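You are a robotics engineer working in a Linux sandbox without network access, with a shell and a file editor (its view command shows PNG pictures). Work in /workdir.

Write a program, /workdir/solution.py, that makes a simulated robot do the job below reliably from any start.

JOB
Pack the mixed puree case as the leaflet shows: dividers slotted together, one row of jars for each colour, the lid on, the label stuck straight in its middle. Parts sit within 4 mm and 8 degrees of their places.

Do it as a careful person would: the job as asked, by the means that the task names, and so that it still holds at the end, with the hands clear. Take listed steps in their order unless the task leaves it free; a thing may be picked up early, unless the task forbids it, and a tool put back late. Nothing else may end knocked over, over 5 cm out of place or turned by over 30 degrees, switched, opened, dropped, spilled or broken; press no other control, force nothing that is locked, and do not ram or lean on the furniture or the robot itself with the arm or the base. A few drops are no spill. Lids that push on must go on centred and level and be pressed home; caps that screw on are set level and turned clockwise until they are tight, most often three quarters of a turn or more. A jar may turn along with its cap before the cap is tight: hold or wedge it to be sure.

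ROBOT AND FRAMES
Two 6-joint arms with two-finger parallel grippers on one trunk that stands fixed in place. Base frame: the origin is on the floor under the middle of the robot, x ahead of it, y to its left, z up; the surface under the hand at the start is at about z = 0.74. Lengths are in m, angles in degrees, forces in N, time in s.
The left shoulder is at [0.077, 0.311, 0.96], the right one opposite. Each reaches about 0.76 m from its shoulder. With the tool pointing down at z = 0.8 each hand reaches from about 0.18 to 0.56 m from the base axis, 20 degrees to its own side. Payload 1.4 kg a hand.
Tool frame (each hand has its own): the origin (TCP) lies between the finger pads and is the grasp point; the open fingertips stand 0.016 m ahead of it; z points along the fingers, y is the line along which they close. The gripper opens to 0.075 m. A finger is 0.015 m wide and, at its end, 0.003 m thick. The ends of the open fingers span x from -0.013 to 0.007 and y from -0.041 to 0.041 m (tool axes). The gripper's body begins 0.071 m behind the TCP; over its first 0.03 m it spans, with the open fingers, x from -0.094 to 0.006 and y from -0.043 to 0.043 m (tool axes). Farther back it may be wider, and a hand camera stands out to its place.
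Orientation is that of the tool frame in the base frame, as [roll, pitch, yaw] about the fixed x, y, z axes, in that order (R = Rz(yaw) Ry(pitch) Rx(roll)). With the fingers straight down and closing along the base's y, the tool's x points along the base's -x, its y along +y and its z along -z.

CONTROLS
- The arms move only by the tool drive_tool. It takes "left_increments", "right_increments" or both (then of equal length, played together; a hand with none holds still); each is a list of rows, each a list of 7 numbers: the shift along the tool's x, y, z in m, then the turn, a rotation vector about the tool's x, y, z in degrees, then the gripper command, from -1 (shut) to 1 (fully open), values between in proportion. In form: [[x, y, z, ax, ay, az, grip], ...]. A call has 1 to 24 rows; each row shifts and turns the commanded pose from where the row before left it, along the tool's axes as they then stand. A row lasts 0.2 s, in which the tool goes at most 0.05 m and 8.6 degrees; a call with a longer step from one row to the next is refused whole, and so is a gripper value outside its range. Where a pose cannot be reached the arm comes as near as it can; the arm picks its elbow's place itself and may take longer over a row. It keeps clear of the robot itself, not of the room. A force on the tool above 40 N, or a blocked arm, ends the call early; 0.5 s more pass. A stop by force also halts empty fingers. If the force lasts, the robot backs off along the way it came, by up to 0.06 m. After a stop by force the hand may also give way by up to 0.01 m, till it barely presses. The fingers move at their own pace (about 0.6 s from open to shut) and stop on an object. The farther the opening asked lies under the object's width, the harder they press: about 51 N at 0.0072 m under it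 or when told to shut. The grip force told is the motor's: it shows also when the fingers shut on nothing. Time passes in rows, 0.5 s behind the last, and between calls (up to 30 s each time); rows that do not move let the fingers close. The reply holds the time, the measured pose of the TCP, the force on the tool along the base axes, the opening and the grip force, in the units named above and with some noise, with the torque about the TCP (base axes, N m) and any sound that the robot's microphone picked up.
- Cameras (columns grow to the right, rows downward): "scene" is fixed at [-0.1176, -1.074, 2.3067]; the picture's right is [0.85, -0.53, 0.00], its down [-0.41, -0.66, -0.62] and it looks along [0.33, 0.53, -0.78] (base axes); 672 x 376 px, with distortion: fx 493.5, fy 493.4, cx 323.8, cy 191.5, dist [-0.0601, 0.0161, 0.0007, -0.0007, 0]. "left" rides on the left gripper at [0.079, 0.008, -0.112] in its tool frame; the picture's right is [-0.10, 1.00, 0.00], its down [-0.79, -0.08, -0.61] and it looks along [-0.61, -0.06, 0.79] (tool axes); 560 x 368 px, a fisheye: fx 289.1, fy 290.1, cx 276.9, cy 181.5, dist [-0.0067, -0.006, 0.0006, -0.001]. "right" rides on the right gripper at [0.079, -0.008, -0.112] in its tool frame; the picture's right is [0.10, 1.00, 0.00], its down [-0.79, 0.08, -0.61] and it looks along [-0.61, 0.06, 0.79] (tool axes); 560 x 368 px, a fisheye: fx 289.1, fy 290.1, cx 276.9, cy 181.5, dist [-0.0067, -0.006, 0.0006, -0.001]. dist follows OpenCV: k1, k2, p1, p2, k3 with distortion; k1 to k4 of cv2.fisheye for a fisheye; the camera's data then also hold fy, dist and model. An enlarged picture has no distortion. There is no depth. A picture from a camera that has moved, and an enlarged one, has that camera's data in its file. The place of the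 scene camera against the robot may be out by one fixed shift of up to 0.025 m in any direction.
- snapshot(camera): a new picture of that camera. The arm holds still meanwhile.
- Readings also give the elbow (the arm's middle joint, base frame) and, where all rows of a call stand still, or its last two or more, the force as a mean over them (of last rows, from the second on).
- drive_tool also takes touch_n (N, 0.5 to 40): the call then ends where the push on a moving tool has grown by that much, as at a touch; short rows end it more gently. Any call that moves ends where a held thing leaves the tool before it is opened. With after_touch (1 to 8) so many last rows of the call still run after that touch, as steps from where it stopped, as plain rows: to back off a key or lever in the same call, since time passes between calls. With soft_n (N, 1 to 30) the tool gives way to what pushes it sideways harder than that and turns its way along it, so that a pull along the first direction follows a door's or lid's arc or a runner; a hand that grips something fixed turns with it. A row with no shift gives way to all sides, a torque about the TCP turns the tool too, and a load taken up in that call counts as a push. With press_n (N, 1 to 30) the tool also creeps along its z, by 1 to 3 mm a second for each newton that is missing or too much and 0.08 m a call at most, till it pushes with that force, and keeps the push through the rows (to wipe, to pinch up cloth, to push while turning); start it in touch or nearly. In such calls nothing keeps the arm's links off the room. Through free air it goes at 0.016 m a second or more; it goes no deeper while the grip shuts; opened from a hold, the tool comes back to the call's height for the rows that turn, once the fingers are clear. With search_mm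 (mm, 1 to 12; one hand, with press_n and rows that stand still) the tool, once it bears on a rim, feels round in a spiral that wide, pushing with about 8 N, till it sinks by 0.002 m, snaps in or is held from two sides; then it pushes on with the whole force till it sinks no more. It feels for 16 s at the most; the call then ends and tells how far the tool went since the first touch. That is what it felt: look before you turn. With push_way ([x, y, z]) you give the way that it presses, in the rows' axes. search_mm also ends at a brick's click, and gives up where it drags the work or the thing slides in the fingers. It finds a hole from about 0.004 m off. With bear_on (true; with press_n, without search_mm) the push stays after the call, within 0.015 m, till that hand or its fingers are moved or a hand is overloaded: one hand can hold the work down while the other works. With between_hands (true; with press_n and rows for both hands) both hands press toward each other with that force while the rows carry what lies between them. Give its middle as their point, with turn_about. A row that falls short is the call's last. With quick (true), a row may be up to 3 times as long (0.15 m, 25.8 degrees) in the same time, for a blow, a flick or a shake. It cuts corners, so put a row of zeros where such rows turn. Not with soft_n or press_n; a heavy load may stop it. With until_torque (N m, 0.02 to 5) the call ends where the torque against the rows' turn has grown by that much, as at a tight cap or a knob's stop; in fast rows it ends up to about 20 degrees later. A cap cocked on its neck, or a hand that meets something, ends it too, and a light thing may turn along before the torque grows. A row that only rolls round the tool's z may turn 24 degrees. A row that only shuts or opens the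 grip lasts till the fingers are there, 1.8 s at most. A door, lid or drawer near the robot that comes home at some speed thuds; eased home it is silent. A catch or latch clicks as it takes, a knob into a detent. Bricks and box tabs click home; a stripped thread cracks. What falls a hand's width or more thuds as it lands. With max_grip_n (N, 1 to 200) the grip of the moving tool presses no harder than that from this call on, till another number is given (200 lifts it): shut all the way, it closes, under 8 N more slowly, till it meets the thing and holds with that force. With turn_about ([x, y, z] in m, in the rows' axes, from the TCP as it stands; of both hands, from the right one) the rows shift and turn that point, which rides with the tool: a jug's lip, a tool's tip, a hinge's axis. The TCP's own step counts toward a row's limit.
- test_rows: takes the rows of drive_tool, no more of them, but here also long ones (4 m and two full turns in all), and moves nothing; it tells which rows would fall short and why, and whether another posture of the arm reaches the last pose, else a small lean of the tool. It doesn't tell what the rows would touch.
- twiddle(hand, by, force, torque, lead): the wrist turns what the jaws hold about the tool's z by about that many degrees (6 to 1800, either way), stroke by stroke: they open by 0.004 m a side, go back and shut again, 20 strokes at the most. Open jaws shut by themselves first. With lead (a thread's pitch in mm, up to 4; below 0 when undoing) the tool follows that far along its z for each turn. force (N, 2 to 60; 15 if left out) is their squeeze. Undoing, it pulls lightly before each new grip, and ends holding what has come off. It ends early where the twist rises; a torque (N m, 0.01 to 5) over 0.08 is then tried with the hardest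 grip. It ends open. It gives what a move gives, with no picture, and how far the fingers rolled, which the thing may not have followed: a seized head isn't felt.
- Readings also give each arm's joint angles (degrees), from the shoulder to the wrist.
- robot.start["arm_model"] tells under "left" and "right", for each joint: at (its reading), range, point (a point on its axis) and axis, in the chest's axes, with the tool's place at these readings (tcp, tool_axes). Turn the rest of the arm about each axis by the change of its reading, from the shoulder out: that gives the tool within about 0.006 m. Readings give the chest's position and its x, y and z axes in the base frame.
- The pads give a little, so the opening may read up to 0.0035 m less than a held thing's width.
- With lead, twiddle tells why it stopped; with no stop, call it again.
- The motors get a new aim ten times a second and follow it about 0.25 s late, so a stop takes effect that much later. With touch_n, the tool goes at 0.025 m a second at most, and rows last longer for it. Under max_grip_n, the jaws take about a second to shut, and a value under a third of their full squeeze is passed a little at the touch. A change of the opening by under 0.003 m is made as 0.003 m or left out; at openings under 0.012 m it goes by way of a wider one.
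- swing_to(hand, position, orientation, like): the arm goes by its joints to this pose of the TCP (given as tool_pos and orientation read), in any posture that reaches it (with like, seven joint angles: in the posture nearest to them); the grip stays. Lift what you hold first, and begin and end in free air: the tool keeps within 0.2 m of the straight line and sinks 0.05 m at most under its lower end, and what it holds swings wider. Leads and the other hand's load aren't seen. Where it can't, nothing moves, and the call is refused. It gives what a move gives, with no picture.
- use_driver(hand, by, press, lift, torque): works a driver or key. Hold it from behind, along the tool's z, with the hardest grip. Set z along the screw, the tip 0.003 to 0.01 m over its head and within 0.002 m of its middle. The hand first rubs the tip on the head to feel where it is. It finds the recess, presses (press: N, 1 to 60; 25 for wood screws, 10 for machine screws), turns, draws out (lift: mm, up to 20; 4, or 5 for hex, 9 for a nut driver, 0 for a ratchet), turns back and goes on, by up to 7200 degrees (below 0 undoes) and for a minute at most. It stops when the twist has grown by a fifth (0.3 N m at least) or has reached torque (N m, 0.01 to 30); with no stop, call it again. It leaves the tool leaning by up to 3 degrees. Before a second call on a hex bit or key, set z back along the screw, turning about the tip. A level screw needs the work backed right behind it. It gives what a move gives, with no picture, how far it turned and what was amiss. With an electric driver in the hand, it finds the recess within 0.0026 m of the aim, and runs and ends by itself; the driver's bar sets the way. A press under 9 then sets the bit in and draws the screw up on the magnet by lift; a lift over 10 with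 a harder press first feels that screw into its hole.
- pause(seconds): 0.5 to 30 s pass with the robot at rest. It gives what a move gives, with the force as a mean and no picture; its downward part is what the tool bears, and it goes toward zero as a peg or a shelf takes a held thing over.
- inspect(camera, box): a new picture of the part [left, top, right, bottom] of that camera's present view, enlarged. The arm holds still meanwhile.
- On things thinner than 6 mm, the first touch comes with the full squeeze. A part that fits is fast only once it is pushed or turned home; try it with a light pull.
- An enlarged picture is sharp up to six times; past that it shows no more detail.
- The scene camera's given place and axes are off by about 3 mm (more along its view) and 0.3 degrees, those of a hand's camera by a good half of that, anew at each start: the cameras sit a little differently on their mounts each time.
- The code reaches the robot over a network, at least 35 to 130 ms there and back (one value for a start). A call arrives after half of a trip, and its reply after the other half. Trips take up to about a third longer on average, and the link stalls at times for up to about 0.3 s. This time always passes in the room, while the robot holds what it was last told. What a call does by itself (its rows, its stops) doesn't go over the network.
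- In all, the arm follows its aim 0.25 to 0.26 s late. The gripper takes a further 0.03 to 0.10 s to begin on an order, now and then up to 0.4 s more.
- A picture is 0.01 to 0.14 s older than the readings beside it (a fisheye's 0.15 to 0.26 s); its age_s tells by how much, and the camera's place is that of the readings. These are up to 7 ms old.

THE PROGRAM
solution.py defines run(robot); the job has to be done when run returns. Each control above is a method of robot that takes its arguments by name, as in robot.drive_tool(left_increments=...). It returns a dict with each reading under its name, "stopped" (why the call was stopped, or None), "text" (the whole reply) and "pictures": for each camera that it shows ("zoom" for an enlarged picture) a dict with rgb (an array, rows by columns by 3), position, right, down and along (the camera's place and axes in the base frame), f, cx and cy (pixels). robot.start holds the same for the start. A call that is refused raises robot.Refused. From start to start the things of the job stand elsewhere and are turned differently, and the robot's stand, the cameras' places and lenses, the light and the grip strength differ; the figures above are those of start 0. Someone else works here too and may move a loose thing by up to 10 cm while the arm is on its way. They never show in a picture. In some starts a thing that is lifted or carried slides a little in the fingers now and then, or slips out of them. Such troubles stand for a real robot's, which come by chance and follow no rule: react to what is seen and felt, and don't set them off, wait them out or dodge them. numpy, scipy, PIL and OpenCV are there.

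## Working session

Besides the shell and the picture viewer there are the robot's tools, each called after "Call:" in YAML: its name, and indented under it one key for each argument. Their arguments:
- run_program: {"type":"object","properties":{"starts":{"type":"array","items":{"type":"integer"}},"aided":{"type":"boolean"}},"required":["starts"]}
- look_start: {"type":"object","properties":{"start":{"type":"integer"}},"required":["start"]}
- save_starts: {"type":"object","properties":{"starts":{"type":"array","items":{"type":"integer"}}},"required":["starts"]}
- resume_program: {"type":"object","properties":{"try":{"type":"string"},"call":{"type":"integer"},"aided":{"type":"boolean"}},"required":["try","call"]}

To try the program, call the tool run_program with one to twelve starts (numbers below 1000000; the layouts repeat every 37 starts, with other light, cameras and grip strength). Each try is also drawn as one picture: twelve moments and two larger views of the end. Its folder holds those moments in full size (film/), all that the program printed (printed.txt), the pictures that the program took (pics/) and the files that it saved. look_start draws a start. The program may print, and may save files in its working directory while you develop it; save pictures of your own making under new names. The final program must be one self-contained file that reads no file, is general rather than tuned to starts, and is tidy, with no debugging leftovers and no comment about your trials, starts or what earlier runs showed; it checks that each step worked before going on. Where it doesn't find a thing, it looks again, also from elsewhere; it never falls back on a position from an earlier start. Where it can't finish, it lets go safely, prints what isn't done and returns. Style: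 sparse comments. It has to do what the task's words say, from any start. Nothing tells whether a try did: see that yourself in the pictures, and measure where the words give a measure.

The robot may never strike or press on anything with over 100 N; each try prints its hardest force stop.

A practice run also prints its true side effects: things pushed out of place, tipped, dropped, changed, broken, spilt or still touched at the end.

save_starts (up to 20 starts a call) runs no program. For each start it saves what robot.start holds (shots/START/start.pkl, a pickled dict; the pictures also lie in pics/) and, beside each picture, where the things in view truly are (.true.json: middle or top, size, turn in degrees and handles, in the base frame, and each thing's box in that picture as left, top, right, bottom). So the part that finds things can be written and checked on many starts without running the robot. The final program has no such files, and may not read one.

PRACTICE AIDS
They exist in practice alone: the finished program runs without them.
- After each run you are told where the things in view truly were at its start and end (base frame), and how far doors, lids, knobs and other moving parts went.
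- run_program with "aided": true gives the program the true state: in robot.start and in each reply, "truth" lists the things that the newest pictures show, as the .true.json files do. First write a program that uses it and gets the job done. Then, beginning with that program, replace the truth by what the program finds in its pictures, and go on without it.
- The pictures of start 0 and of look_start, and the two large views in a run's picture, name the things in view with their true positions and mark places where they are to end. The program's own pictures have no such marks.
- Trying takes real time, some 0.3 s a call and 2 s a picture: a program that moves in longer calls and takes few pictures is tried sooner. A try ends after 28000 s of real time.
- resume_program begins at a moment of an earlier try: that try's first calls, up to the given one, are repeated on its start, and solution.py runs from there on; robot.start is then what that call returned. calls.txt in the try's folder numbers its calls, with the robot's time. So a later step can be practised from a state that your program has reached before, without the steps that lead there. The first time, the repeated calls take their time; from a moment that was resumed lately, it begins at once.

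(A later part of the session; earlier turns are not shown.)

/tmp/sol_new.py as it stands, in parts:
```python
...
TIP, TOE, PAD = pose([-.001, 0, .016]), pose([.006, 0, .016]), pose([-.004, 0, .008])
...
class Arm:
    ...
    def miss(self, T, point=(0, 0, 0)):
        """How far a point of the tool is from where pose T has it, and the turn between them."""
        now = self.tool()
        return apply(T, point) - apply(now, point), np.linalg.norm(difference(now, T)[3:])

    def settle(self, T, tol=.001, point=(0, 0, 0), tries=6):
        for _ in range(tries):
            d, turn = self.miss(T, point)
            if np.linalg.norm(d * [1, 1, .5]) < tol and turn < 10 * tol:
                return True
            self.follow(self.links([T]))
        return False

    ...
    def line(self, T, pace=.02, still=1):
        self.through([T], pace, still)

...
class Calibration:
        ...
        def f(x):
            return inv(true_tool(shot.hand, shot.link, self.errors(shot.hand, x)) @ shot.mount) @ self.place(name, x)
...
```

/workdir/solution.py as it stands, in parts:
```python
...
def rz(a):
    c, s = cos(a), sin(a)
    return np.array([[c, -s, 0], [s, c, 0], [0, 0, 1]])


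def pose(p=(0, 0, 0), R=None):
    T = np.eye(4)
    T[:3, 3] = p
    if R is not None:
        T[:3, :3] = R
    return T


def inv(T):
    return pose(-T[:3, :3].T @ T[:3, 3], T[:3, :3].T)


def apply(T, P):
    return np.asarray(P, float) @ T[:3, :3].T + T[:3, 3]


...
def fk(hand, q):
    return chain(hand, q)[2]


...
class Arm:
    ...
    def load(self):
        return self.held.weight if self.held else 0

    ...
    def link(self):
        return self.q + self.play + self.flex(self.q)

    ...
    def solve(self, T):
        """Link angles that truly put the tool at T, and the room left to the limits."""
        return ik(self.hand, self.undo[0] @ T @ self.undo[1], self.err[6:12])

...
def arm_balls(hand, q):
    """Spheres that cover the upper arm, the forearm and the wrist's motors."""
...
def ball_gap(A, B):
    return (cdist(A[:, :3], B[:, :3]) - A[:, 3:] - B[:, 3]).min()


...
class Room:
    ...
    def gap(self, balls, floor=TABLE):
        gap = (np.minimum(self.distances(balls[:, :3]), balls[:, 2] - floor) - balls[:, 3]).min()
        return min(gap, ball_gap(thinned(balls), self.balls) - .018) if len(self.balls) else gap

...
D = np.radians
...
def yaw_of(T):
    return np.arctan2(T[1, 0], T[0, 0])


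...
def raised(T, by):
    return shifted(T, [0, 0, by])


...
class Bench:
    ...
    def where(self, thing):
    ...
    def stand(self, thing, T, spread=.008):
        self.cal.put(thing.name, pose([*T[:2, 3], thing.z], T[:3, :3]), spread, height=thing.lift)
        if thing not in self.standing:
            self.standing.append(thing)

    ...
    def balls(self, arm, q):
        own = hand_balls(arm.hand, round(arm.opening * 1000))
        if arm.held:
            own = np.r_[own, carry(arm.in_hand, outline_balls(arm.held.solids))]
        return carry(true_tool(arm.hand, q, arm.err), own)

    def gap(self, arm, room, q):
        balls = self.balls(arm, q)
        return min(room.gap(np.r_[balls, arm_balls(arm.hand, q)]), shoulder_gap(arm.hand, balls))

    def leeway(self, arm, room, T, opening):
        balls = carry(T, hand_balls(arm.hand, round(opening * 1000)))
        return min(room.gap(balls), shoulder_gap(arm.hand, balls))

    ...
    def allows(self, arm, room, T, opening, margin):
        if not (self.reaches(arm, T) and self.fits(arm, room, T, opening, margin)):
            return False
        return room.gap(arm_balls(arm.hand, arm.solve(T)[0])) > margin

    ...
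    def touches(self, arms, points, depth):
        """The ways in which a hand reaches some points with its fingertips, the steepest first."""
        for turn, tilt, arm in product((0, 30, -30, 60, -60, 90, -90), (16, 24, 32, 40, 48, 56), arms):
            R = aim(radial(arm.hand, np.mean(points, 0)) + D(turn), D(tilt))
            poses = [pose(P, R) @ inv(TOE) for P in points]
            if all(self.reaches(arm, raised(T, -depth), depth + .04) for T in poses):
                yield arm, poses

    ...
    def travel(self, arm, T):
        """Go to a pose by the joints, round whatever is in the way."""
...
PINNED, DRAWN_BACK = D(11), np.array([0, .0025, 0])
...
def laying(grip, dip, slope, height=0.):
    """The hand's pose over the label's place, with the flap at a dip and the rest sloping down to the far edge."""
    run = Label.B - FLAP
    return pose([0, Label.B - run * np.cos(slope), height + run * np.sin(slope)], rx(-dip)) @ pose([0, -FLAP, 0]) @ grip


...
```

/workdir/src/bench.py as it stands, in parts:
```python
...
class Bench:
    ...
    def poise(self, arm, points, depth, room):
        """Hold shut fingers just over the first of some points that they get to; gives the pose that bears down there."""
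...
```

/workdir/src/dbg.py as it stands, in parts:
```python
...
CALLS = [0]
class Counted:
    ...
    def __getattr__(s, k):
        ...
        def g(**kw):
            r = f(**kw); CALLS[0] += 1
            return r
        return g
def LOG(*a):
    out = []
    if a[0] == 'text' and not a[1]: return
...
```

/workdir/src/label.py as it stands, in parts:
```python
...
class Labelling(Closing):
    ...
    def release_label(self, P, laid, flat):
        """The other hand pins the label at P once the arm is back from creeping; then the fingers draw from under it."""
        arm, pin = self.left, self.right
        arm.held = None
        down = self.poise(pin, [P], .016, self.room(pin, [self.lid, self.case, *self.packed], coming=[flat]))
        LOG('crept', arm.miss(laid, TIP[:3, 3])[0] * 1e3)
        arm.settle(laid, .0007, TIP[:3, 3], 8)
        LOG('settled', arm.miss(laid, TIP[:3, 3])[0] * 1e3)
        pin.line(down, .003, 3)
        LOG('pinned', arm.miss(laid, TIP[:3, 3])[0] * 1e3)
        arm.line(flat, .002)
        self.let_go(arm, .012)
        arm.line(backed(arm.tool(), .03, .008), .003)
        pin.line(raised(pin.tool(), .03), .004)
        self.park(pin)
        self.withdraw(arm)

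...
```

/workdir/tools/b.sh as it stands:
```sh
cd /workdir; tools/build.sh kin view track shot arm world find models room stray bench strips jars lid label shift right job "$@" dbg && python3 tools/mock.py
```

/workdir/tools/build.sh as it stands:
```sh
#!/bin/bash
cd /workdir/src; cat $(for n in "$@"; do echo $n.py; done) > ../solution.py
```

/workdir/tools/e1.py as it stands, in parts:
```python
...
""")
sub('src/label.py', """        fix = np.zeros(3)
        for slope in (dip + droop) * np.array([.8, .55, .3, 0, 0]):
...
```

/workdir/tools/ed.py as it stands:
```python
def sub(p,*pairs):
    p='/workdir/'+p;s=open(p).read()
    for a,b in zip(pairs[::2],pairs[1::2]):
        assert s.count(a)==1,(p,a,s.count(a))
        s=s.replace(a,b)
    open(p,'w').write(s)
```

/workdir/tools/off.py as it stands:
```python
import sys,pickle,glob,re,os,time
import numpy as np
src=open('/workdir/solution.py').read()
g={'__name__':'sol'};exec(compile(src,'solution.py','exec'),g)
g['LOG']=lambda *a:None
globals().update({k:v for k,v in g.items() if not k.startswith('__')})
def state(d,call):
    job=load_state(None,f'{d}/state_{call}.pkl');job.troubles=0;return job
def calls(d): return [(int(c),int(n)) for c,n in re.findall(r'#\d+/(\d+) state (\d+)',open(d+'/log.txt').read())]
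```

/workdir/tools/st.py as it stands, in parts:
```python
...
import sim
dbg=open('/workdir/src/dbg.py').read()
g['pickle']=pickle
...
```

View /tmp/m.png

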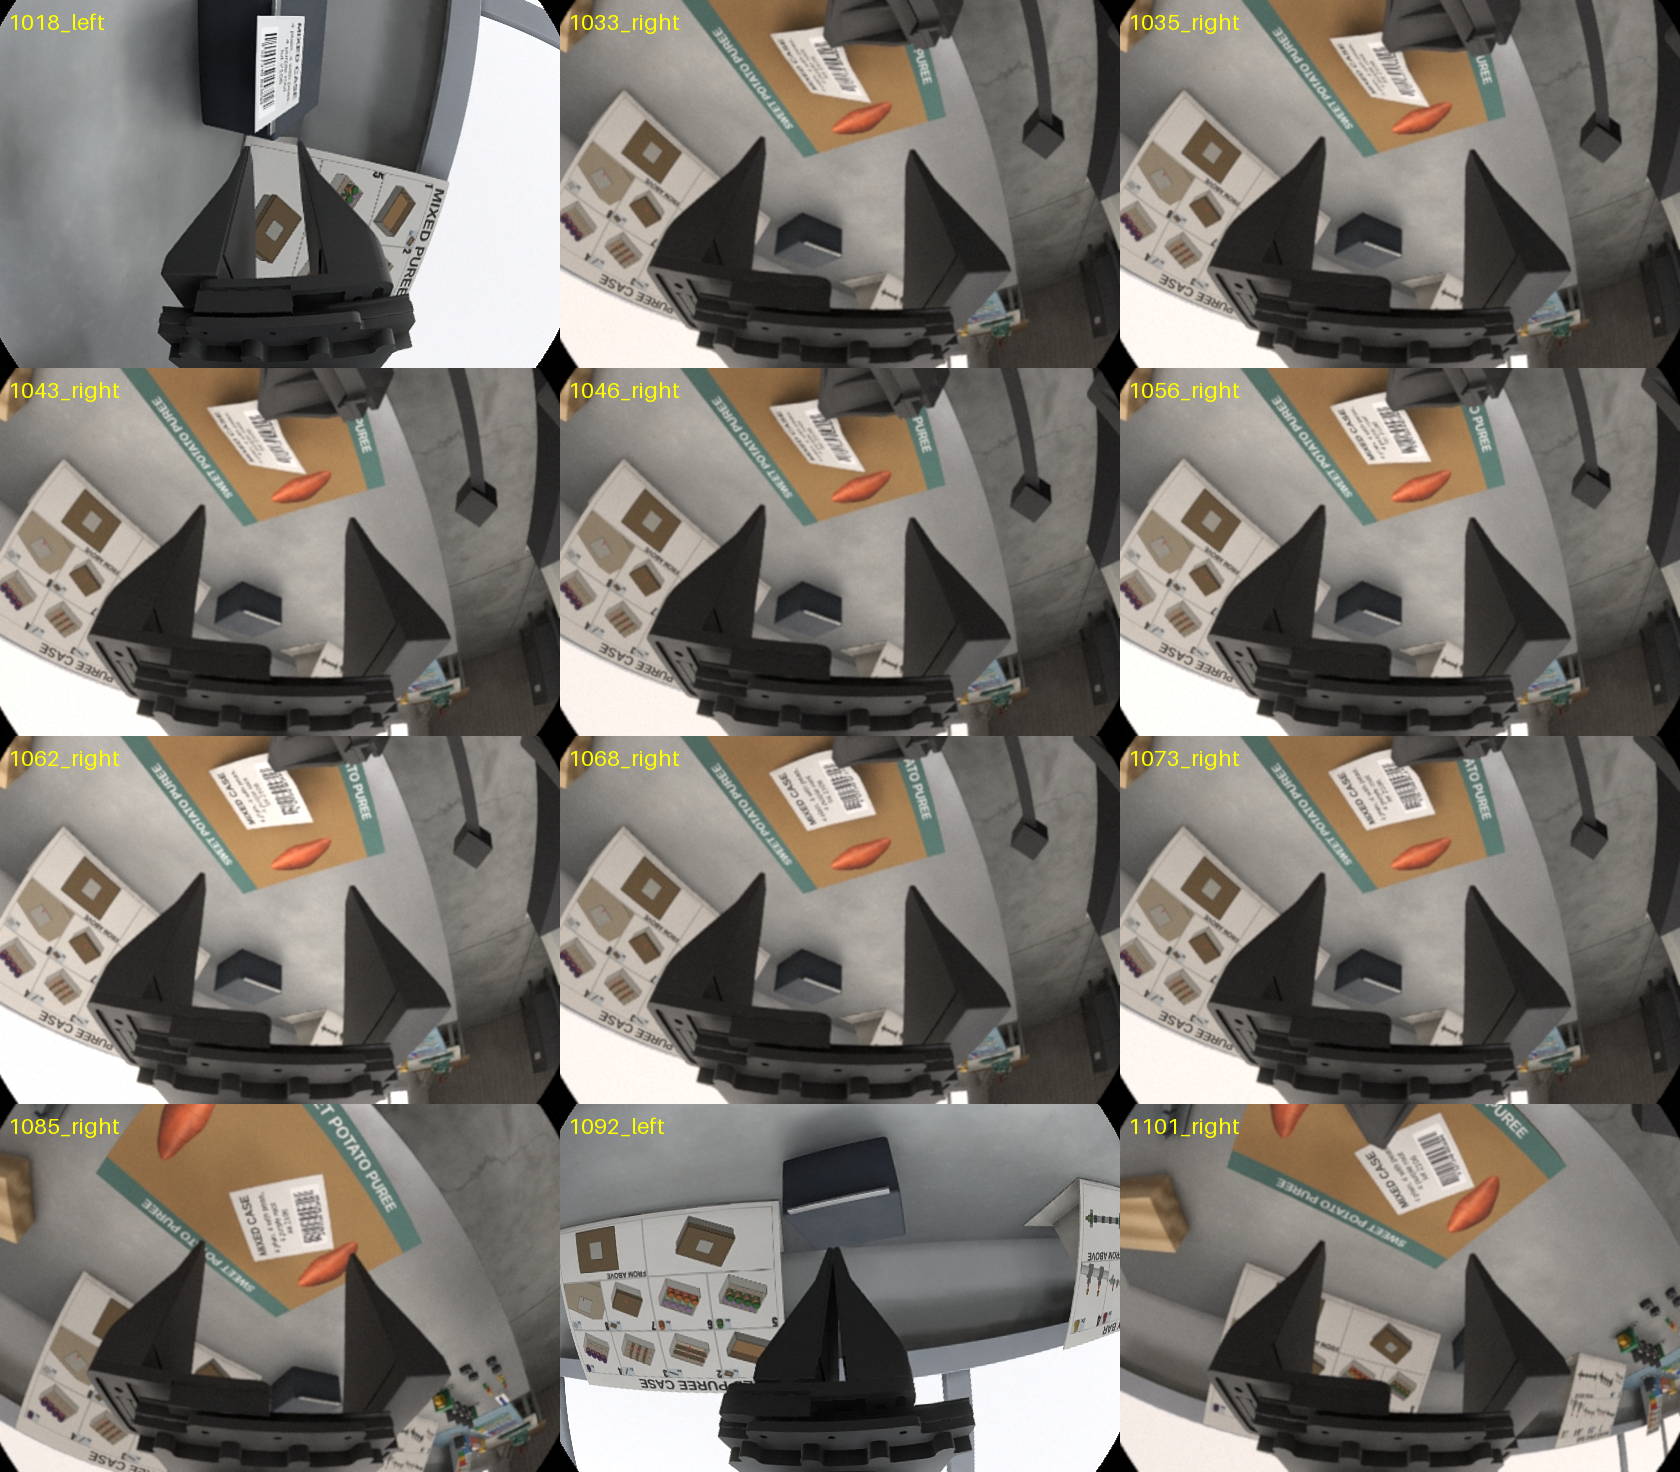

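```bash
cd /workdir; ls runs/089_start205; cat runs/089_start205/pics/1073_right.json | tr -d ' \n' | cut -c1-420; echo; sed -n 218,259p src/bench.py; grep -n "def stand_by" -A26 src/bench.py; grep -n "def park" -A16 src/bench.py; grep " state \| note pin" runs/087_start168/log.txt; sed -n 1,60p tools/mock.py
```

```text
calls.txt
film
film.png
pics
printed.txt
solution.py
{"position":[0.3791,-0.1096,1.0649],"right":[-0.8153,0.5783,0.0305],"down":[0.3349,0.4279,0.8395],"along":[0.4723,0.6946,-0.5425],"f":289.1,"cx":276.9,"cy":181.5,"fy":290.1,"dist":[-0.0067,-0.006,0.0006,-0.001],"model":"fisheye","age_s":0.214}


    def travel(self, arm, T):
        """Go to a pose by the joints, round whatever is in the way."""
        if not arm.synced:
            arm.sync()
        (b, space), a, A = arm.solve(T), arm.link(), arm.tool()
        if space < -.05:
            raise Trouble('a pose is out of reach')
        room = self.room(arm)
        need = min(.02, self.gap(arm, room, a) - .002, self.gap(arm, room, b) - .002)
        yaw = (a[0] + b[0]) / 2
        hub = pose([.06 + .34 * np.cos(yaw), .3 * SIDE[arm.hand] + .34 * np.sin(yaw), .98], aim(yaw, .4))
        straight = [pose(A[:3, 3] + s * (T - A)[:3, 3], between(A, T, s)[:3, :3]) for s in np.arange(1, 7) / 7]

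        def routes():
            for rise, middle in product((0, .04, .08, .12), ([], [hub], straight)):
                vias = [raised(P, rise) for P in [A][:rise > 0] + middle + [T][:rise > 0]]
                yield joint_path(arm.hand, [a] + [q for q, space in map(arm.solve, vias) if space > 0] + [b])
            rng = np.random.default_rng(0)
            for _ in range(150):
                bow = np.sin(np.linspace(0, np.pi, len(best) + 1))[1:, None] ** rng.uniform(.6, 1.5) * rng.normal(0, .12, 6)
                yield np.clip(best + bow, np.minimum(LO + .05, best), np.maximum(np.minimum(HI - .05, FOLDED), best))
        best, widest = None, -1
        for path in routes():
            gap = min(self.gap(arm, room, q) for q in path)
            if gap > widest:
                best, widest = path, gap
            if widest >= need:
                break
        if widest < min(need, .004) - .002:
            raise Trouble('there is no free way for the arm')
        arm.follow(best, still=2)

    def post(self, arm, x, y, z, heading, tilt):
        side = SIDE[arm.hand]
        return pose([x, y * side, z], aim(D(heading) * side, D(tilt)))

    def park(self, arm):
        T = arm.came[-1] if arm.held in (self.lid, self.label) else self.post(arm, *WIDE[0])
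        if np.linalg.norm(arm.tool()[:3, 3] - T[:3, 3]) > .03:
            self.travel(arm, T)

381:    def stand_by(self, eye, thing, point, view, coming):
382-        """Confirm a thing's place from where the other hand's coming work at a point of it can be watched, if it can."""
383-        eye.fingers(.075)
384-        self.cal.loosen(thing.name)
385-        dist, turn, lean = view
386-        for _ in range(3):
387-            W, poses, best = self.where(thing), coming(), (-9, None)
388-            for cost, T in self.viewpoints(eye, apply(W, point), dist, turn + (0, 45, -45)[self.troubles % 3], lean, poses):
389-                if 1 - cost / 15 < best[0]:
390-                    break
391-                best = max(best, (self.outlook(eye, T, thing, poses) - cost / 15, T), key=lambda way: way[0])
392-            if best[1] is None:
393-                return False
394-            LOG('outlook', self.outlook(eye, best[1], thing, poses), best[0])
395-            self.travel(eye, best[1])
396-            self.confirm(eye, thing, self.picture(eye), self.cover(eye.partner))
397-            if max(np.linalg.norm(difference(A, B)[:3]) for A, B in ((W, self.where(thing)), (best[1], eye.tool()))) < .012:
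398-                break
399-        return True
400-
401-    def watch(self, arm, shot, model, spread, slipped, favour=0):
402-        """Measure from the other hand how a hand holds its thing, as known or in some slipped poses; whether that worked."""
403-        fits = [fit_thing(shot, model, inv(shot.camera()) @ arm.tool() @ T, seen_from(T, spread))
404-                for T in (arm.in_hand, *slipped)]
405-        fit = max(filter(None, fits), key=lambda fit: fit['count'] - fit['odd'] / 2 + favour * (fit is fits[0]), default=None)
406-        LOG('watch', arm.held.name, fit)
407-        if fit and fit['share'] > .5:
255:    def park(self, arm):
256-        T = arm.came[-1] if arm.held in (self.lid, self.label) else self.post(arm, *WIDE[0])
257-        if np.linalg.norm(arm.tool()[:3, 3] - T[:3, 3]) > .03:
258-            self.travel(arm, T)
259-
260-    def withdraw(self, arm):
261-        """Lift a hand straight up until it is clear of everything."""
262-        for _ in range(6):
263-            T = raised(arm.tool(), .025)
264-            if self.gap(arm, self.room(arm, alone=True), arm.link()) > .02 or not self.reaches(arm, T):
265-                return
266-            room = self.room(arm)
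267-            if ball_gap(thinned(self.balls(arm, arm.solve(T)[0])), room.balls) < .02:
268-                return
269-            arm.line(T, .008)
270-
271-    def picture(self, arm):
#0/961 state 2
#11/1010 state 2
#16/1048 state 1
#19/1071 state 1
#26/1103 note pin (0.4840 -0.0448 0.8347|[-180.   16. -119.])
"replay-free smoke test: a robot that follows perfectly and shows the nearest logged picture is not needed; only syntax"
import sys;exec(open('/workdir/solution.py').read());print('ok')
```

```bash
cd /workdir; for s in 171 138 139; do tail -112 runs/089_start$s/calls.txt | awk 'NR>1{printf "%s%.1f ", substr($4,1,2), $2-p} {p=$2}' | sed 's/dr//g' | cut -c1-330; echo; done; tools/b.sh x3; cd tools; cat > /tmp/t7.py <<'E'
import sys; sys.path.insert(0,'/workdir/tools')
from off import *
import json
np.set_printoptions(precision=3,suppress=True,linewidth=200)
job=state('/workdir/runs/087_start168',1071)
print('lid',job.where(job.lid)[:3,3],np.degrees(yaw_of(job.where(job.lid))))
L=job.where(job.lid); job.stand(job.lid,pose(L[:3,3]+[.003,.025,0],rz(D(-1))@L[:3,:3]),.001)
arm,pin=job.left,job.right
place=job.where(job.lid)@job.label_turn
grip=inv(arm.in_hand)
def setq(a,T):
    q=a.solve(T)[0]
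    a.link=lambda q=q:q; a.tool=lambda T=T:T; a.q=q
T=place@laying(grip,job.label_dip,PINNED,.001); setq(arm,T); flat=place@laying(grip,job.label_dip,0,.001)
j=json.load(open('/workdir/runs/089_start205/pics/1073_right.json'))
cam=pose(j['position'],np.c_[j['right'],j['down'],j['along']]); E=cam@inv(pin.mount); setq(pin,E)
arm.opening=0.;pin.opening=0.;arm.held=None
print('left',T[:3,3],np.degrees(arm.link()),'\nright',E[:3,3],np.degrees(pin.link()))
room=job.room(pin,[job.lid,job.case,*job.packed],coming=[flat]); P=apply(place,[0,.026,0])
ways=[T for _,(T,) in job.touches([pin],[P],.016)]
T=next(T for m in (.012,.002) for T in ways if job.allows(pin,room,T,0,m))
print('pin',T[:3,3],Rot.from_matrix(T[:3,:3]).as_euler('xyz',degrees=True),np.degrees(pin.solve(T)[0]),pin.solve(T)[1],job.leeway(pin,room,T,0),room.gap(arm_balls('right',pin.solve(T)[0])))
R=job.room(pin)
def follow(path,still=1):
    print(len(path))
    for q in path: print(fk('right',q)[:3,3],round(job.gap(pin,R,q),3),round(ball_gap(np.r_[job.balls(pin,q),arm_balls('right',q)],R.balls),3))
pin.follow=follow; pin.synced=True
job.travel(pin,raised(T,.03))
E
python /tmp/t7.py; cp ../final_089.py ../solution.py
```

```text
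5.6 1.4 1.0 5.1 sn0.0 1.4 sn0.1 1.6 1.0 1.0 0.9 1.0 0.9 1.1 sn0.1 1.4 0.9 1.0 1.1 1.0 1.0 0.9 sn0.1 1.4 0.9 1.0 1.0 0.9 1.0 0.9 1.8 1.0 sn0.0 1.8 sn0.1 2.0 sn0.0 5.5 3.3 1.8 0.9 1.0 1.0 2.7 2.2 1.4 3.1 2.6 4.0 1.8 1.4 5.5 2.0 4.4 sn0.0 5.5 3.1 1.6 2.4 1.5 1.6 2.8 1.5 1.8 2.8 1.5 1.6 2.7 1.7 2.2 2.7 1.6 1.6 2.7 1.6 2.2 2.7 1.6 2.

2.2 1.1 4.9 sn0.1 1.1 sn0.1 1.4 1.1 1.0 1.1 1.0 1.1 1.0 sn0.2 1.5 1.0 1.1 sn0.1 1.5 1.1 1.0 1.9 1.0 1.1 1.0 sn0.2 2.1 1.0 sn0.2 2.0 1.1 1.0 1.1 1.1 sn0.1 5.7 2.7 1.7 1.0 1.0 1.1 1.0 1.1 3.1 1.8 1.5 3.2 2.7 4.5 1.8 1.5 5.4 0.9 4.3 sn0.1 5.7 2.9 1.7 2.6 1.6 1.7 2.9 1.6 1.9 3.0 1.7 1.7 2.9 1.7 2.2 2.9 1.6 1.7 2.8 1.7 2.3 2.8 1.7 2.

1.9 1.0 2.7 1.0 1.1 1.7 1.5 1.4 1.7 1.8 1.4 1.9 1.7 5.5 2.3 1.0 5.1 sn0.1 1.2 sn0.1 1.5 1.1 1.0 1.1 1.0 sn0.2 1.4 sn0.2 1.5 1.1 1.6 1.1 sn0.1 2.1 sn0.2 1.8 1.1 sn0.1 5.5 2.8 1.5 1.0 1.1 1.0 2.9 2.0 1.6 3.3 2.6 4.7 1.8 1.5 5.4 4.5 sn0.1 5.6 2.8 1.9 2.4 1.7 1.6 2.9 1.6 1.9 3.0 1.7 1.7 2.6 1.7 2.2 2.9 1.6 1.7 2.8 1.7 2.3 2.8 1.7 2.

ok
lid [ 0.457 -0.041  0.818] 80.53046091622646
left [ 0.419 -0.038  0.842] [-60.777  44.444 103.071 -10.314 138.394 -54.474] 
right [ 0.443 -0.014  0.982] [ 33.334  44.275  42.571  73.296 102.547  12.416]
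pin [ 0.486 -0.02   0.835] [-180.      16.    -116.761] [ 31.596  55.54   55.681  52.853 102.534  29.027] 0.18916020856411303 0.023947218300777316 0.05720712555168386
6
[ 0.458 -0.01   0.97 ] 0.048 0.066
[ 0.466 -0.01   0.949] 0.045 0.063
[ 0.475 -0.011  0.925] 0.046 0.064
[ 0.483 -0.013  0.9  ] 0.048 0.065
[ 0.489 -0.015  0.879] 0.039 0.055
[ 0.493 -0.016  0.864] 0.03 0.053
```

```bash
cd /workdir; grep -c swing runs/089_start205/calls.txt runs/089_start171/calls.txt; grep swing runs/089_start205/calls.txt; cd tools; cat > /tmp/e.py <<'E'
from ed import sub
sub('src/label.py','''        down = self.poise(pin, [P], .016, self.room(pin, [self.lid, self.case, *self.packed], coming=[flat]))
        LOG('crept', arm.miss(laid, TIP[:3, 3])[0] * 1e3)
        arm.settle(laid, .0007, TIP[:3, 3], 8)
        LOG('settled', arm.miss(laid, TIP[:3, 3])[0] * 1e3)
        pin.line(down, .003, 3)
        LOG('pinned', arm.miss(laid, TIP[:3, 3])[0] * 1e3)
''','''        try:
            down = self.poise(pin, [P], .016, self.room(pin, [self.lid, self.case, *self.packed], coming=[flat]))
            LOG('crept', arm.miss(laid, TIP[:3, 3])[0] * 1e3)
            arm.settle(laid, .0007, TIP[:3, 3], 8)
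            LOG('settled', arm.miss(laid, TIP[:3, 3])[0] * 1e3)
            pin.line(down, .003, 3)
            LOG('pinned', arm.miss(laid, TIP[:3, 3])[0] * 1e3, pin.miss(down, TOE[:3, 3])[0] * 1e3)
        except Trouble:
            LOG('note', 'pin failed', traceback.format_exc())
            arm.settle(laid, .0007, TIP[:3, 3], 8)
''')
sub('src/dbg.py','''            r = f(**kw); CALLS[0] += 1
''','''            r = f(**kw); CALLS[0] += 1
            for h in ('left', 'right'):
                F = r.get(h + '_wrist_force')
                if F is not None and h + '_increments' in kw and np.linalg.norm(F) > 22: LOG('force', h, np.array(F), np.array(r[h + '_tool_pos']) * 1e3, traceback.extract_stack()[-5].name, traceback.extract_stack()[-6].name)
''')
E
PYTHONPATH=. python /tmp/e.py; cd ..; tools/b.sh x3
```

```text
runs/089_start205/calls.txt:3
runs/089_start171/calls.txt:2
1 0.8 s swing_to
8 11.1 s swing_to
1018 1575.9 s swing_to
ok
```

Call:
run_program:
  starts: [205,242,279,174,175,176,177,178,185,186,187,188]

```text
start 205: the program ran to its end; ended at 2048 s after 1274 calls; force stops 0; side effects: none; picture: runs/090_start205/film.png
truly, at the start (base frame, m): puree case middle [0.482, -0.04, 0.777], turned -101.0 degrees; long divider strip middle [0.423, -0.306, 0.772], turned -102.0 degrees; long divider strip middle [0.452, -0.312, 0.772], turned -102.0 degrees; short divider strip middle [0.482, -0.318, 0.773], turned -102.0 degrees; short divider strip middle [0.511, -0.324, 0.773], turned -102.0 degrees; short divider strip middle [0.54, -0.33, 0.773], turned -102.0 degrees; puree jar middle [0.545, 0.521, 0.774], turned 83.0 degrees; puree jar middle [0.71, 0.104, 0.774], turned 57.0 degrees; puree jar middle [0.466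, 0.515, 0.774], turned 91.0 degrees; puree jar middle [0.721, -0.01, 0.774], turned -9.0 degrees; puree jar middle [0.392, 0.433, 0.774], turned -84.0 degrees; puree jar middle [0.515, 0.185, 0.774], turned 70.0 degrees; puree jar middle [0.668, 0.488, 0.774], turned -85.0 degrees; puree jar middle [0.421, 0.165, 0.774], turned -159.0 degrees; puree jar middle [0.572, 0.396, 0.774], turned -75.0 degrees; puree jar middle [0.511, 0.298, 0.774], turned 89.0 degrees
truly, at the end (base frame, m): puree case middle [0.466, -0.031, 0.777], turned -102.0 degrees; case lid middle [0.467, -0.032, 0.804], turned -102.0 degrees; case label middle [0.467, -0.03, 0.818], turned -102.0 degrees; strip holder middle [0.481, -0.318, 0.752], turned -101.0 degrees; nozzle cap middle [0.432, 0.715, 0.749], turned -95.0 degrees; nozzle cap middle [0.502, 0.675, 0.749], turned -55.0 degrees

start 242: the program ran to its end; ended at 1722 s after 1096 calls; force stops 0; side effects: none; picture: runs/090_start242/film.png
truly, at the start (base frame, m): puree case middle [0.482, -0.04, 0.777], turned -101.0 degrees; long divider strip middle [0.423, -0.306, 0.772], turned -102.0 degrees; long divider strip middle [0.452, -0.312, 0.772], turned -102.0 degrees; short divider strip middle [0.482, -0.318, 0.773], turned -102.0 degrees; short divider strip middle [0.511, -0.324, 0.773], turned -102.0 degrees; short divider strip middle [0.54, -0.33, 0.773], turned -102.0 degrees; puree jar middle [0.545, 0.521, 0.774], turned 83.0 degrees; puree jar middle [0.71, 0.104, 0.774], turned 57.0 degrees; puree jar middle [0.466, 0.515, 0.774], turned 91.0 degrees; puree jar middle [0.721, -0.01, 0.774], turned -9.0 degrees; puree jar middle [0.392, 0.433, 0.774], turned -84.0 degrees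; puree jar middle [0.515, 0.185, 0.774], turned 70.0 degrees; puree jar middle [0.668, 0.488, 0.774], turned -85.0 degrees; puree jar middle [0.421, 0.165, 0.774], turned -159.0 degrees; puree jar middle [0.572, 0.396, 0.774], turned -75.0 degrees; puree jar middle [0.511, 0.298, 0.774], turned 89.0 degrees
truly, at the end (base frame, m): puree case middle [0.467, -0.013, 0.777], turned -101.0 degrees; case lid middle [0.469, -0.011, 0.804], turned -101.0 degrees; case label middle [0.469, -0.013, 0.818], turned -101.0 degrees; strip holder middle [0.484, -0.319, 0.752], turned -102.0 degrees; nozzle cap middle [0.432, 0.715, 0.749], turned -95.0 degrees; nozzle cap middle [0.502, 0.675, 0.749], turned -55.0 degrees

start 279: the program ran to its end; ended at 1648 s after 1070 calls; force stops 0; side effects: none; picture: runs/090_start279/film.png
truly, at the start (base frame, m): puree case middle [0.482, -0.04, 0.777], turned -101.0 degrees; long divider strip middle [0.423, -0.306, 0.772], turned -102.0 degrees; long divider strip middle [0.452, -0.312, 0.772], turned -102.0 degrees; short divider strip middle [0.482, -0.318, 0.773], turned -102.0 degrees; short divider strip middle [0.511, -0.324, 0.773], turned -102.0 degrees; short divider strip middle [0.54, -0.33, 0.773], turned -102.0 degrees; puree jar middle [0.545, 0.521, 0.774], turned 83.0 degrees; puree jar middle [0.71, 0.104, 0.774], turned 57.0 degrees; puree jar middle [0.466, 0.515, 0.774], turned 91.0 degrees; puree jar middle [0.721, -0.01, 0.774], turned -9.0 degrees; puree jar middle [0.392, 0.433, 0.774], turned -84.0 degrees; puree jar middle [0.515, 0.185, 0.774], turned 70.0 degrees; puree jar middle [0.668, 0.488, 0.774], turned -85.0 degrees; puree jar middle [0.421, 0.165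, 0.774], turned -159.0 degrees; puree jar middle [0.572, 0.396, 0.774], turned -75.0 degrees; puree jar middle [0.511, 0.298, 0.774], turned 89.0 degrees
truly, at the end (base frame, m): puree case middle [0.476, -0.041, 0.777], turned -108.0 degrees; case lid middle [0.477, -0.04, 0.804], turned -108.0 degrees; case label middle [0.478, -0.04, 0.818], turned -108.0 degrees; strip holder middle [0.482, -0.318, 0.752], turned -101.0 degrees; nozzle cap middle [0.502, 0.675, 0.749], turned -55.0 degrees

start 174: the program ran to its end; ended at 1547 s after 1030 calls; force stops 0; side effects: none; picture: runs/090_start174/film.png
truly, at the start (base frame, m): puree case middle [0.447, -0.02, 0.777], turned -90.0 degrees; long divider strip middle [0.311, -0.321, 0.772], turned -86.0 degrees; long divider strip middle [0.341, -0.319, 0.772], turned -86.0 degrees; short divider strip middle [0.371, -0.317, 0.773], turned -86.0 degrees; short divider strip middle [0.401, -0.315, 0.773], turned -86.0 degrees; short divider strip middle [0.431, -0.313, 0.773], turned -86.0 degrees; puree jar middle [0.48, 0.409, 0.774], turned -167.0 degrees; puree jar middle [0.48, 0.28, 0.774], turned -20.0 degrees; puree jar middle [0.302, -0.067, 0.774], turned 129.0 degrees; puree jar middle [0.387, 0.441, 0.774], turned 159.0 degrees; puree jar middle [0.625, 0.479, 0.774], turned -34.0 degrees; puree jar middle [0.592, -0.031, 0.774], turned -159.0 degrees; puree jar middle [0.287, 0.08, 0.774], turned -82.0 degrees; puree jar middle [0.343, 0.219, 0.774], turned 77.0 degrees; puree jar middle [0.377, 0.316, 0.774], turned 150.0 degrees; puree jar middle [0.599, 0.23, 0.774], turned 13.0 degrees
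truly, at the end (base frame, m): puree case middle [0.452, -0.017, 0.777], turned -91.0 degrees; case lid middle [0.453, -0.017, 0.804], turned -91.0 degrees; case label middle [0.453, -0.017, 0.818], turned -91.0 degrees; strip holder middle [0.373, -0.317, 0.752], turned -87.0 degrees; nozzle cap middle [0.402, 0.675, 0.749], turned -55.0 degrees; nozzle cap middle [0.332, 0.715, 0.749], turned -95.0 degrees; lid rest middle [0.586, -0.336, 0.767], turned -97.0 degrees; nozzle cap middle [0.402, 0.76, 0.749], turned -75.0 degrees; nozzle cap middle [0.332, 0.8, 0.749], turned -115.0 degrees; label feeder middle [0.633, 0.34, 0.777], turned -90.0 degrees

start 175: the program ran to its end; ended at 1777 s after 1117 calls; force stops 0; side effects: none; picture: runs/090_start175/film.png
truly, at the start (base frame, m): puree case middle [0.453, -0.101, 0.777], turned -93.0 degrees; long divider strip middle [0.278, -0.322, 0.772], turned -93.0 degrees; long divider strip middle [0.308, -0.324, 0.772], turned -93.0 degrees; short divider strip middle [0.338, -0.326, 0.773], turned -93.0 degrees; short divider strip middle [0.368, -0.327, 0.773], turned -93.0 degrees; short divider strip middle [0.398, -0.329, 0.773], turned -93.0 degrees; puree jar middle [0.519, 0.451, 0.774], turned -60.0 degrees; puree jar middle [0.547, 0.189, 0.774], turned -168.0 degrees; puree jar middle [0.381, 0.18, 0.774], turned 24.0 degrees; puree jar middle [0.605, -0.116, 0.774], turned 26.0 degrees; puree jar middle [0.28, 0.166, 0.774], turned 168.0 degrees; puree jar middle [0.583, 0.101, 0.774], turned 114.0 degrees; puree jar middle [0.42, 0.459, 0.774], turned -46.0 degrees; puree jar middle [0.478, 0.11, 0.774], turned 73.0 degrees; puree jar middle [0.543, 0.305, 0.774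], turned 172.0 degrees; puree jar middle [0.308, 0.267, 0.774], turned -40.0 degrees
truly, at the end (base frame, m): puree case middle [0.451, -0.105, 0.777], turned -94.0 degrees; case lid middle [0.453, -0.104, 0.804], turned -94.0 degrees; case label middle [0.453, -0.104, 0.818], turned -94.0 degrees; strip holder middle [0.34, -0.326, 0.752], turned -93.0 degrees; nozzle cap middle [0.402, 0.625, 0.749], turned -55.0 degrees; nozzle cap middle [0.332, 0.665, 0.749], turned -95.0 degrees; nozzle cap middle [0.402, 0.71, 0.749], turned -75.0 degrees; nozzle cap middle [0.332, 0.75, 0.749], turned -115.0 degrees; lid rest middle [0.603, -0.377, 0.767], turned -91.0 degrees

start 176: the program ran to its end; ended at 1656 s after 1093 calls; force stops 0; side effects: none; picture: runs/090_start176/film.png
truly, at the start (base frame, m): puree case middle [0.407, -0.043, 0.777], turned -92.0 degrees; long divider strip middle [0.237, -0.331, 0.772], turned -89.0 degrees; long divider strip middle [0.267, -0.33, 0.772], turned -89.0 degrees; short divider strip middle [0.297, -0.329, 0.773], turned -89.0 degrees; short divider strip middle [0.327, -0.329, 0.773], turned -89.0 degrees; short divider strip middle [0.357, -0.328, 0.773], turned -89.0 degrees; puree jar middle [0.447, 0.441, 0.774], turned 19.0 degrees; puree jar middle [0.352, 0.432, 0.774], turned -169.0 degrees; puree jar middle [0.272, 0.226, 0.774], turned -10.0 degrees; puree jar middle [0.301, 0.151, 0.774], turned -5.0 degrees; puree jar middle [0.252, 0.48, 0.774], turned -68.0 degrees; puree jar middle [0.549, -0.017, 0.774], turned 103.0 degrees; puree jar middle [0.407, 0.324, 0.774], turned 154.0 degrees; puree jar middle [0.214, 0.09, 0.774], turned 142.0 degrees; puree jar middle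 [0.557, 0.135, 0.774], turned 128.0 degrees; puree jar middle [0.324, 0.355, 0.774], turned 164.0 degrees
truly, at the end (base frame, m): puree case middle [0.406, -0.047, 0.777], turned -92.0 degrees; case lid middle [0.407, -0.046, 0.804], turned -92.0 degrees; case label middle [0.408, -0.046, 0.818], turned -92.0 degrees; strip holder middle [0.301, -0.329, 0.752], turned -89.0 degrees; nozzle cap middle [0.352, 0.675, 0.749], turned -55.0 degrees; lid rest middle [0.534, -0.342, 0.767], turned -98.0 degrees; nozzle cap middle [0.282, 0.715, 0.749], turned -95.0 degrees; label feeder middle [0.591, 0.372, 0.777], turned -102.0 degrees; nozzle cap middle [0.352, 0.76, 0.749], turned -75.0 degrees; nozzle cap middle [0.282, 0.8, 0.749], turned -115.0 degrees

start 177: the program ran to its end; ended at 1584 s after 1059 calls; force stops 0; side effects: none; picture: runs/090_start177/film.png
truly, at the start (base frame, m): puree case middle [0.457, -0.068, 0.777], turned -95.0 degrees; long divider strip middle [0.294, -0.341, 0.772], turned -97.0 degrees; long divider strip middle [0.323, -0.345, 0.772], turned -97.0 degrees; short divider strip middle [0.353, -0.348, 0.773], turned -97.0 degrees; short divider strip middle [0.383, -0.352, 0.773], turned -97.0 degrees; short divider strip middle [0.413, -0.355, 0.773], turned -97.0 degrees; puree jar middle [0.416, 0.361, 0.774], turned 107.0 degrees; puree jar middle [0.43, 0.273, 0.774], turned -137.0 degrees; puree jar middle [0.301, 0.176, 0.774], turned -68.0 degrees; puree jar middle [0.302, -0.04, 0.774], turned 133.0 degrees; puree jar middle [0.318, 0.39, 0.774], turned 132.0 degrees; puree jar middle [0.611, 0.115, 0.774], turned -118.0 degrees; puree jar middle [0.528, 0.412, 0.774], turned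 114.0 degrees; puree jar middle [0.303, 0.057, 0.774], turned -55.0 degrees; puree jar middle [0.619, 0.438, 0.774], turned -19.0 degrees; puree jar middle [0.331, 0.3, 0.774], turned -54.0 degrees
truly, at the end (base frame, m): puree case middle [0.463, -0.068, 0.777], turned -89.0 degrees; case lid middle [0.464, -0.066, 0.804], turned -89.0 degrees; case label middle [0.464, -0.065, 0.818], turned -89.0 degrees; strip holder middle [0.356, -0.349, 0.752], turned -98.0 degrees; nozzle cap middle [0.402, 0.625, 0.749], turned -55.0 degrees; nozzle cap middle [0.332, 0.665, 0.749], turned -95.0 degrees; lid rest middle [0.548, -0.35, 0.767], turned -93.0 degrees; nozzle cap middle [0.402, 0.71, 0.749], turned -75.0 degrees

start 178: the program ran to its end; ended at 2138 s after 1319 calls; force stops 0; side effects: none; picture: runs/090_start178/film.png
truly, at the start (base frame, m): puree case middle [0.379, -0.027, 0.777], turned -89.0 degrees; long divider strip middle [0.277, -0.284, 0.772], turned -89.0 degrees; long divider strip middle [0.307, -0.284, 0.772], turned -89.0 degrees; short divider strip middle [0.337, -0.283, 0.773], turned -89.0 degrees; short divider strip middle [0.367, -0.283, 0.773], turned -89.0 degrees; short divider strip middle [0.397, -0.283, 0.773], turned -89.0 degrees; puree jar middle [0.427, 0.417, 0.774], turned 31.0 degrees; puree jar middle [0.42, 0.194, 0.774], turned -62.0 degrees; puree jar middle [0.566, 0.152, 0.774], turned 119.0 degrees; puree jar middle [0.25, 0.231, 0.774], turned 91.0 degrees; puree jar middle [0.348, 0.384, 0.774], turned -89.0 degrees; puree jar middle [0.556, 0.49, 0.774], turned -78.0 degrees; puree jar middle [0.324, 0.152, 0.774], turned 72.0 degrees; puree jar middle [0.549, 0.04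, 0.774], turned 157.0 degrees; puree jar middle [0.363, 0.294, 0.774], turned -163.0 degrees; puree jar middle [0.263, 0.324, 0.774], turned -23.0 degrees
truly, at the end (base frame, m): puree case middle [0.486, -0.034, 0.777], turned -90.0 degrees; case lid middle [0.486, -0.033, 0.804], turned -90.0 degrees; case label middle [0.487, -0.032, 0.818], turned -88.0 degrees; strip holder middle [0.34, -0.283, 0.752], turned -89.0 degrees; nozzle cap middle [0.352, 0.675, 0.749], turned -55.0 degrees; lid rest middle [0.534, -0.345, 0.767], turned -87.0 degrees; label feeder middle [0.606, 0.356, 0.777], turned -95.0 degrees; nozzle cap middle [0.352, 0.76, 0.749], turned -75.0 degrees; nozzle cap middle [0.282, 0.8, 0.749], turned -115.0 degrees

start 185: the program ran to its end; ended at 1541 s after 1024 calls; force stops 0; side effects: none; picture: runs/090_start185/film.png
truly, at the start (base frame, m): puree case middle [0.484, -0.066, 0.777], turned -89.0 degrees; long divider strip middle [0.332, -0.306, 0.772], turned -93.0 degrees; long divider strip middle [0.362, -0.308, 0.772], turned -93.0 degrees; short divider strip middle [0.392, -0.31, 0.773], turned -93.0 degrees; short divider strip middle [0.422, -0.312, 0.773], turned -93.0 degrees; short divider strip middle [0.451, -0.314, 0.773], turned -93.0 degrees; puree jar middle [0.385, 0.372, 0.774], turned 77.0 degrees; puree jar middle [0.639, 0.193, 0.774], turned -55.0 degrees; puree jar middle [0.348, 0.119, 0.774], turned -125.0 degrees; puree jar middle [0.454, 0.105, 0.774], turned -73.0 degrees; puree jar middle [0.472, 0.402, 0.774], turned -42.0 degrees; puree jar middle [0.552, 0.262, 0.774], turned 167.0 degrees; puree jar middle [0.44, 0.272, 0.774], turned 44.0 degrees; puree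 jar middle [0.544, 0.172, 0.774], turned -94.0 degrees; puree jar middle [0.581, 0.363, 0.774], turned 158.0 degrees; puree jar middle [0.357, 0.259, 0.774], turned 7.0 degrees
truly, at the end (base frame, m): puree case middle [0.487, -0.068, 0.777], turned -89.0 degrees; case lid middle [0.487, -0.067, 0.804], turned -89.0 degrees; case label middle [0.487, -0.068, 0.818], turned -89.0 degrees; strip holder middle [0.394, -0.31, 0.752], turned -94.0 degrees; nozzle cap middle [0.382, 0.665, 0.749], turned -95.0 degrees; nozzle cap middle [0.452, 0.625, 0.749], turned -55.0 degrees; nozzle cap middle [0.452, 0.71, 0.749], turned -75.0 degrees; lid rest middle [0.613, -0.413, 0.767], turned -100.0 degrees; nozzle cap middle [0.382, 0.75, 0.749], turned -115.0 degrees

start 186: the program ran to its end; ended at 1714 s after 1074 calls; force stops 0; side effects: none; picture: runs/090_start186/film.png
truly, at the start (base frame, m): puree case middle [0.477, -0.153, 0.777], turned 179.0 degrees; long divider strip middle [0.248, -0.398, 0.772], turned -89.0 degrees; long divider strip middle [0.278, -0.397, 0.772], turned -89.0 degrees; short divider strip middle [0.308, -0.397, 0.773], turned -89.0 degrees; short divider strip middle [0.338, -0.396, 0.773], turned -89.0 degrees; short divider strip middle [0.368, -0.396, 0.773], turned -89.0 degrees; puree jar middle [0.261, 0.265, 0.774], turned 54.0 degrees; puree jar middle [0.39, 0.066, 0.774], turned 88.0 degrees; puree jar middle [0.445, 0.169, 0.774], turned -21.0 degrees; puree jar middle [0.26, -0.019, 0.774], turned 20.0 degrees; puree jar middle [0.415, 0.437, 0.774], turned 136.0 degrees; puree jar middle [0.551, 0.062, 0.774], turned -138.0 degrees; puree jar middle [0.336, 0.167, 0.774], turned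 143.0 degrees; puree jar middle [0.299, 0.075, 0.774], turned 122.0 degrees; puree jar middle [0.428, 0.311, 0.774], turned 160.0 degrees; puree jar middle [0.28, 0.402, 0.774], turned 118.0 degrees
truly, at the end (base frame, m): puree case middle [0.476, -0.155, 0.777], turned 179.0 degrees; case lid middle [0.477, -0.154, 0.804], turned -1.0 degrees; case label middle [0.476, -0.154, 0.818], turned 179.0 degrees; strip holder middle [0.311, -0.397, 0.752], turned -89.0 degrees; nozzle cap middle [0.352, 0.625, 0.749], turned -55.0 degrees; nozzle cap middle [0.282, 0.665, 0.749], turned -95.0 degrees; lid rest middle [0.552, -0.398, 0.767], turned -86.0 degrees; nozzle cap middle [0.352, 0.71, 0.749], turned -75.0 degrees; label feeder middle [0.573, 0.286, 0.777], turned -88.0 degrees

start 187: the program ran to its end; ended at 1597 s after 1009 calls; force stops 0; side effects: none; picture: runs/090_start187/film.png
truly, at the start (base frame, m): puree case middle [0.474, -0.023, 0.777], turned -94.0 degrees; long divider strip middle [0.353, -0.338, 0.772], turned -102.0 degrees; long divider strip middle [0.382, -0.344, 0.772], turned -102.0 degrees; short divider strip middle [0.411, -0.35, 0.773], turned -102.0 degrees; short divider strip middle [0.441, -0.356, 0.773], turned -102.0 degrees; short divider strip middle [0.47, -0.362, 0.773], turned -102.0 degrees; puree jar middle [0.483, 0.519, 0.774], turned -169.0 degrees; puree jar middle [0.416, 0.231, 0.774], turned -89.0 degrees; puree jar middle [0.543, 0.31, 0.774], turned -117.0 degrees; puree jar middle [0.412, 0.437, 0.774], turned -169.0 degrees; puree jar middle [0.655, 0.216, 0.774], turned -61.0 degrees; puree jar middle [0.504, 0.225, 0.774], turned -111.0 degrees; puree jar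 middle [0.385, 0.151, 0.774], turned 161.0 degrees; puree jar middle [0.534, 0.404, 0.774], turned -42.0 degrees; puree jar middle [0.669, 0.506, 0.774], turned 80.0 degrees; puree jar middle [0.654, -0.137, 0.774], turned 92.0 degrees
truly, at the end (base frame, m): puree case middle [0.473, -0.022, 0.777], turned -94.0 degrees; case lid middle [0.475, -0.023, 0.804], turned -94.0 degrees; case label middle [0.475, -0.024, 0.818], turned -94.0 degrees; strip holder middle [0.414, -0.35, 0.752], turned -102.0 degrees; nozzle cap middle [0.452, 0.675, 0.749], turned -55.0 degrees; lid rest middle [0.647, -0.333, 0.767], turned -97.0 degrees

start 188: the program ran to its end; ended at 1871 s after 1208 calls; force stops 0; side effects: none; picture: runs/090_start188/film.png
truly, at the start (base frame, m): puree case middle [0.563, -0.067, 0.777], turned -2.0 degrees; long divider strip middle [0.34, -0.339, 0.772], turned -96.0 degrees; long divider strip middle [0.369, -0.343, 0.772], turned -96.0 degrees; short divider strip middle [0.399, -0.346, 0.773], turned -96.0 degrees; short divider strip middle [0.429, -0.35, 0.773], turned -96.0 degrees; short divider strip middle [0.459, -0.353, 0.773], turned -96.0 degrees; puree jar middle [0.552, 0.255, 0.774], turned -74.0 degrees; puree jar middle [0.528, 0.348, 0.774], turned 146.0 degrees; puree jar middle [0.365, -0.15, 0.774], turned 87.0 degrees; puree jar middle [0.44, 0.12, 0.774], turned -116.0 degrees; puree jar middle [0.477, 0.255, 0.774], turned -97.0 degrees; puree jar middle [0.628, 0.085, 0.774], turned 175.0 degrees; puree jar middle [0.528, 0.099, 0.774], turned 21.0 degrees; puree jar middle [0.417, 0.501, 0.774], turned 139.0 degrees; puree jar middle [0.626, 0.173, 0.774], turned -121.0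 degrees; puree jar middle [0.353, 0.219, 0.774], turned -79.0 degrees
truly, at the end (base frame, m): puree case middle [0.475, -0.071, 0.777], turned -36.0 degrees; case lid middle [0.476, -0.071, 0.804], turned -36.0 degrees; case label middle [0.476, -0.07, 0.818], turned -37.0 degrees; strip holder middle [0.4, -0.346, 0.752], turned -96.0 degrees; nozzle cap middle [0.382, 0.665, 0.749], turned -95.0 degrees; nozzle cap middle [0.452, 0.625, 0.749], turned -55.0 degrees; nozzle cap middle [0.452, 0.71, 0.749], turned -75.0 degrees; nozzle cap middle [0.382, 0.75, 0.749], turned -115.0 degrees; lid rest middle [0.621, -0.398, 0.767], turned -93.0 degrees
```

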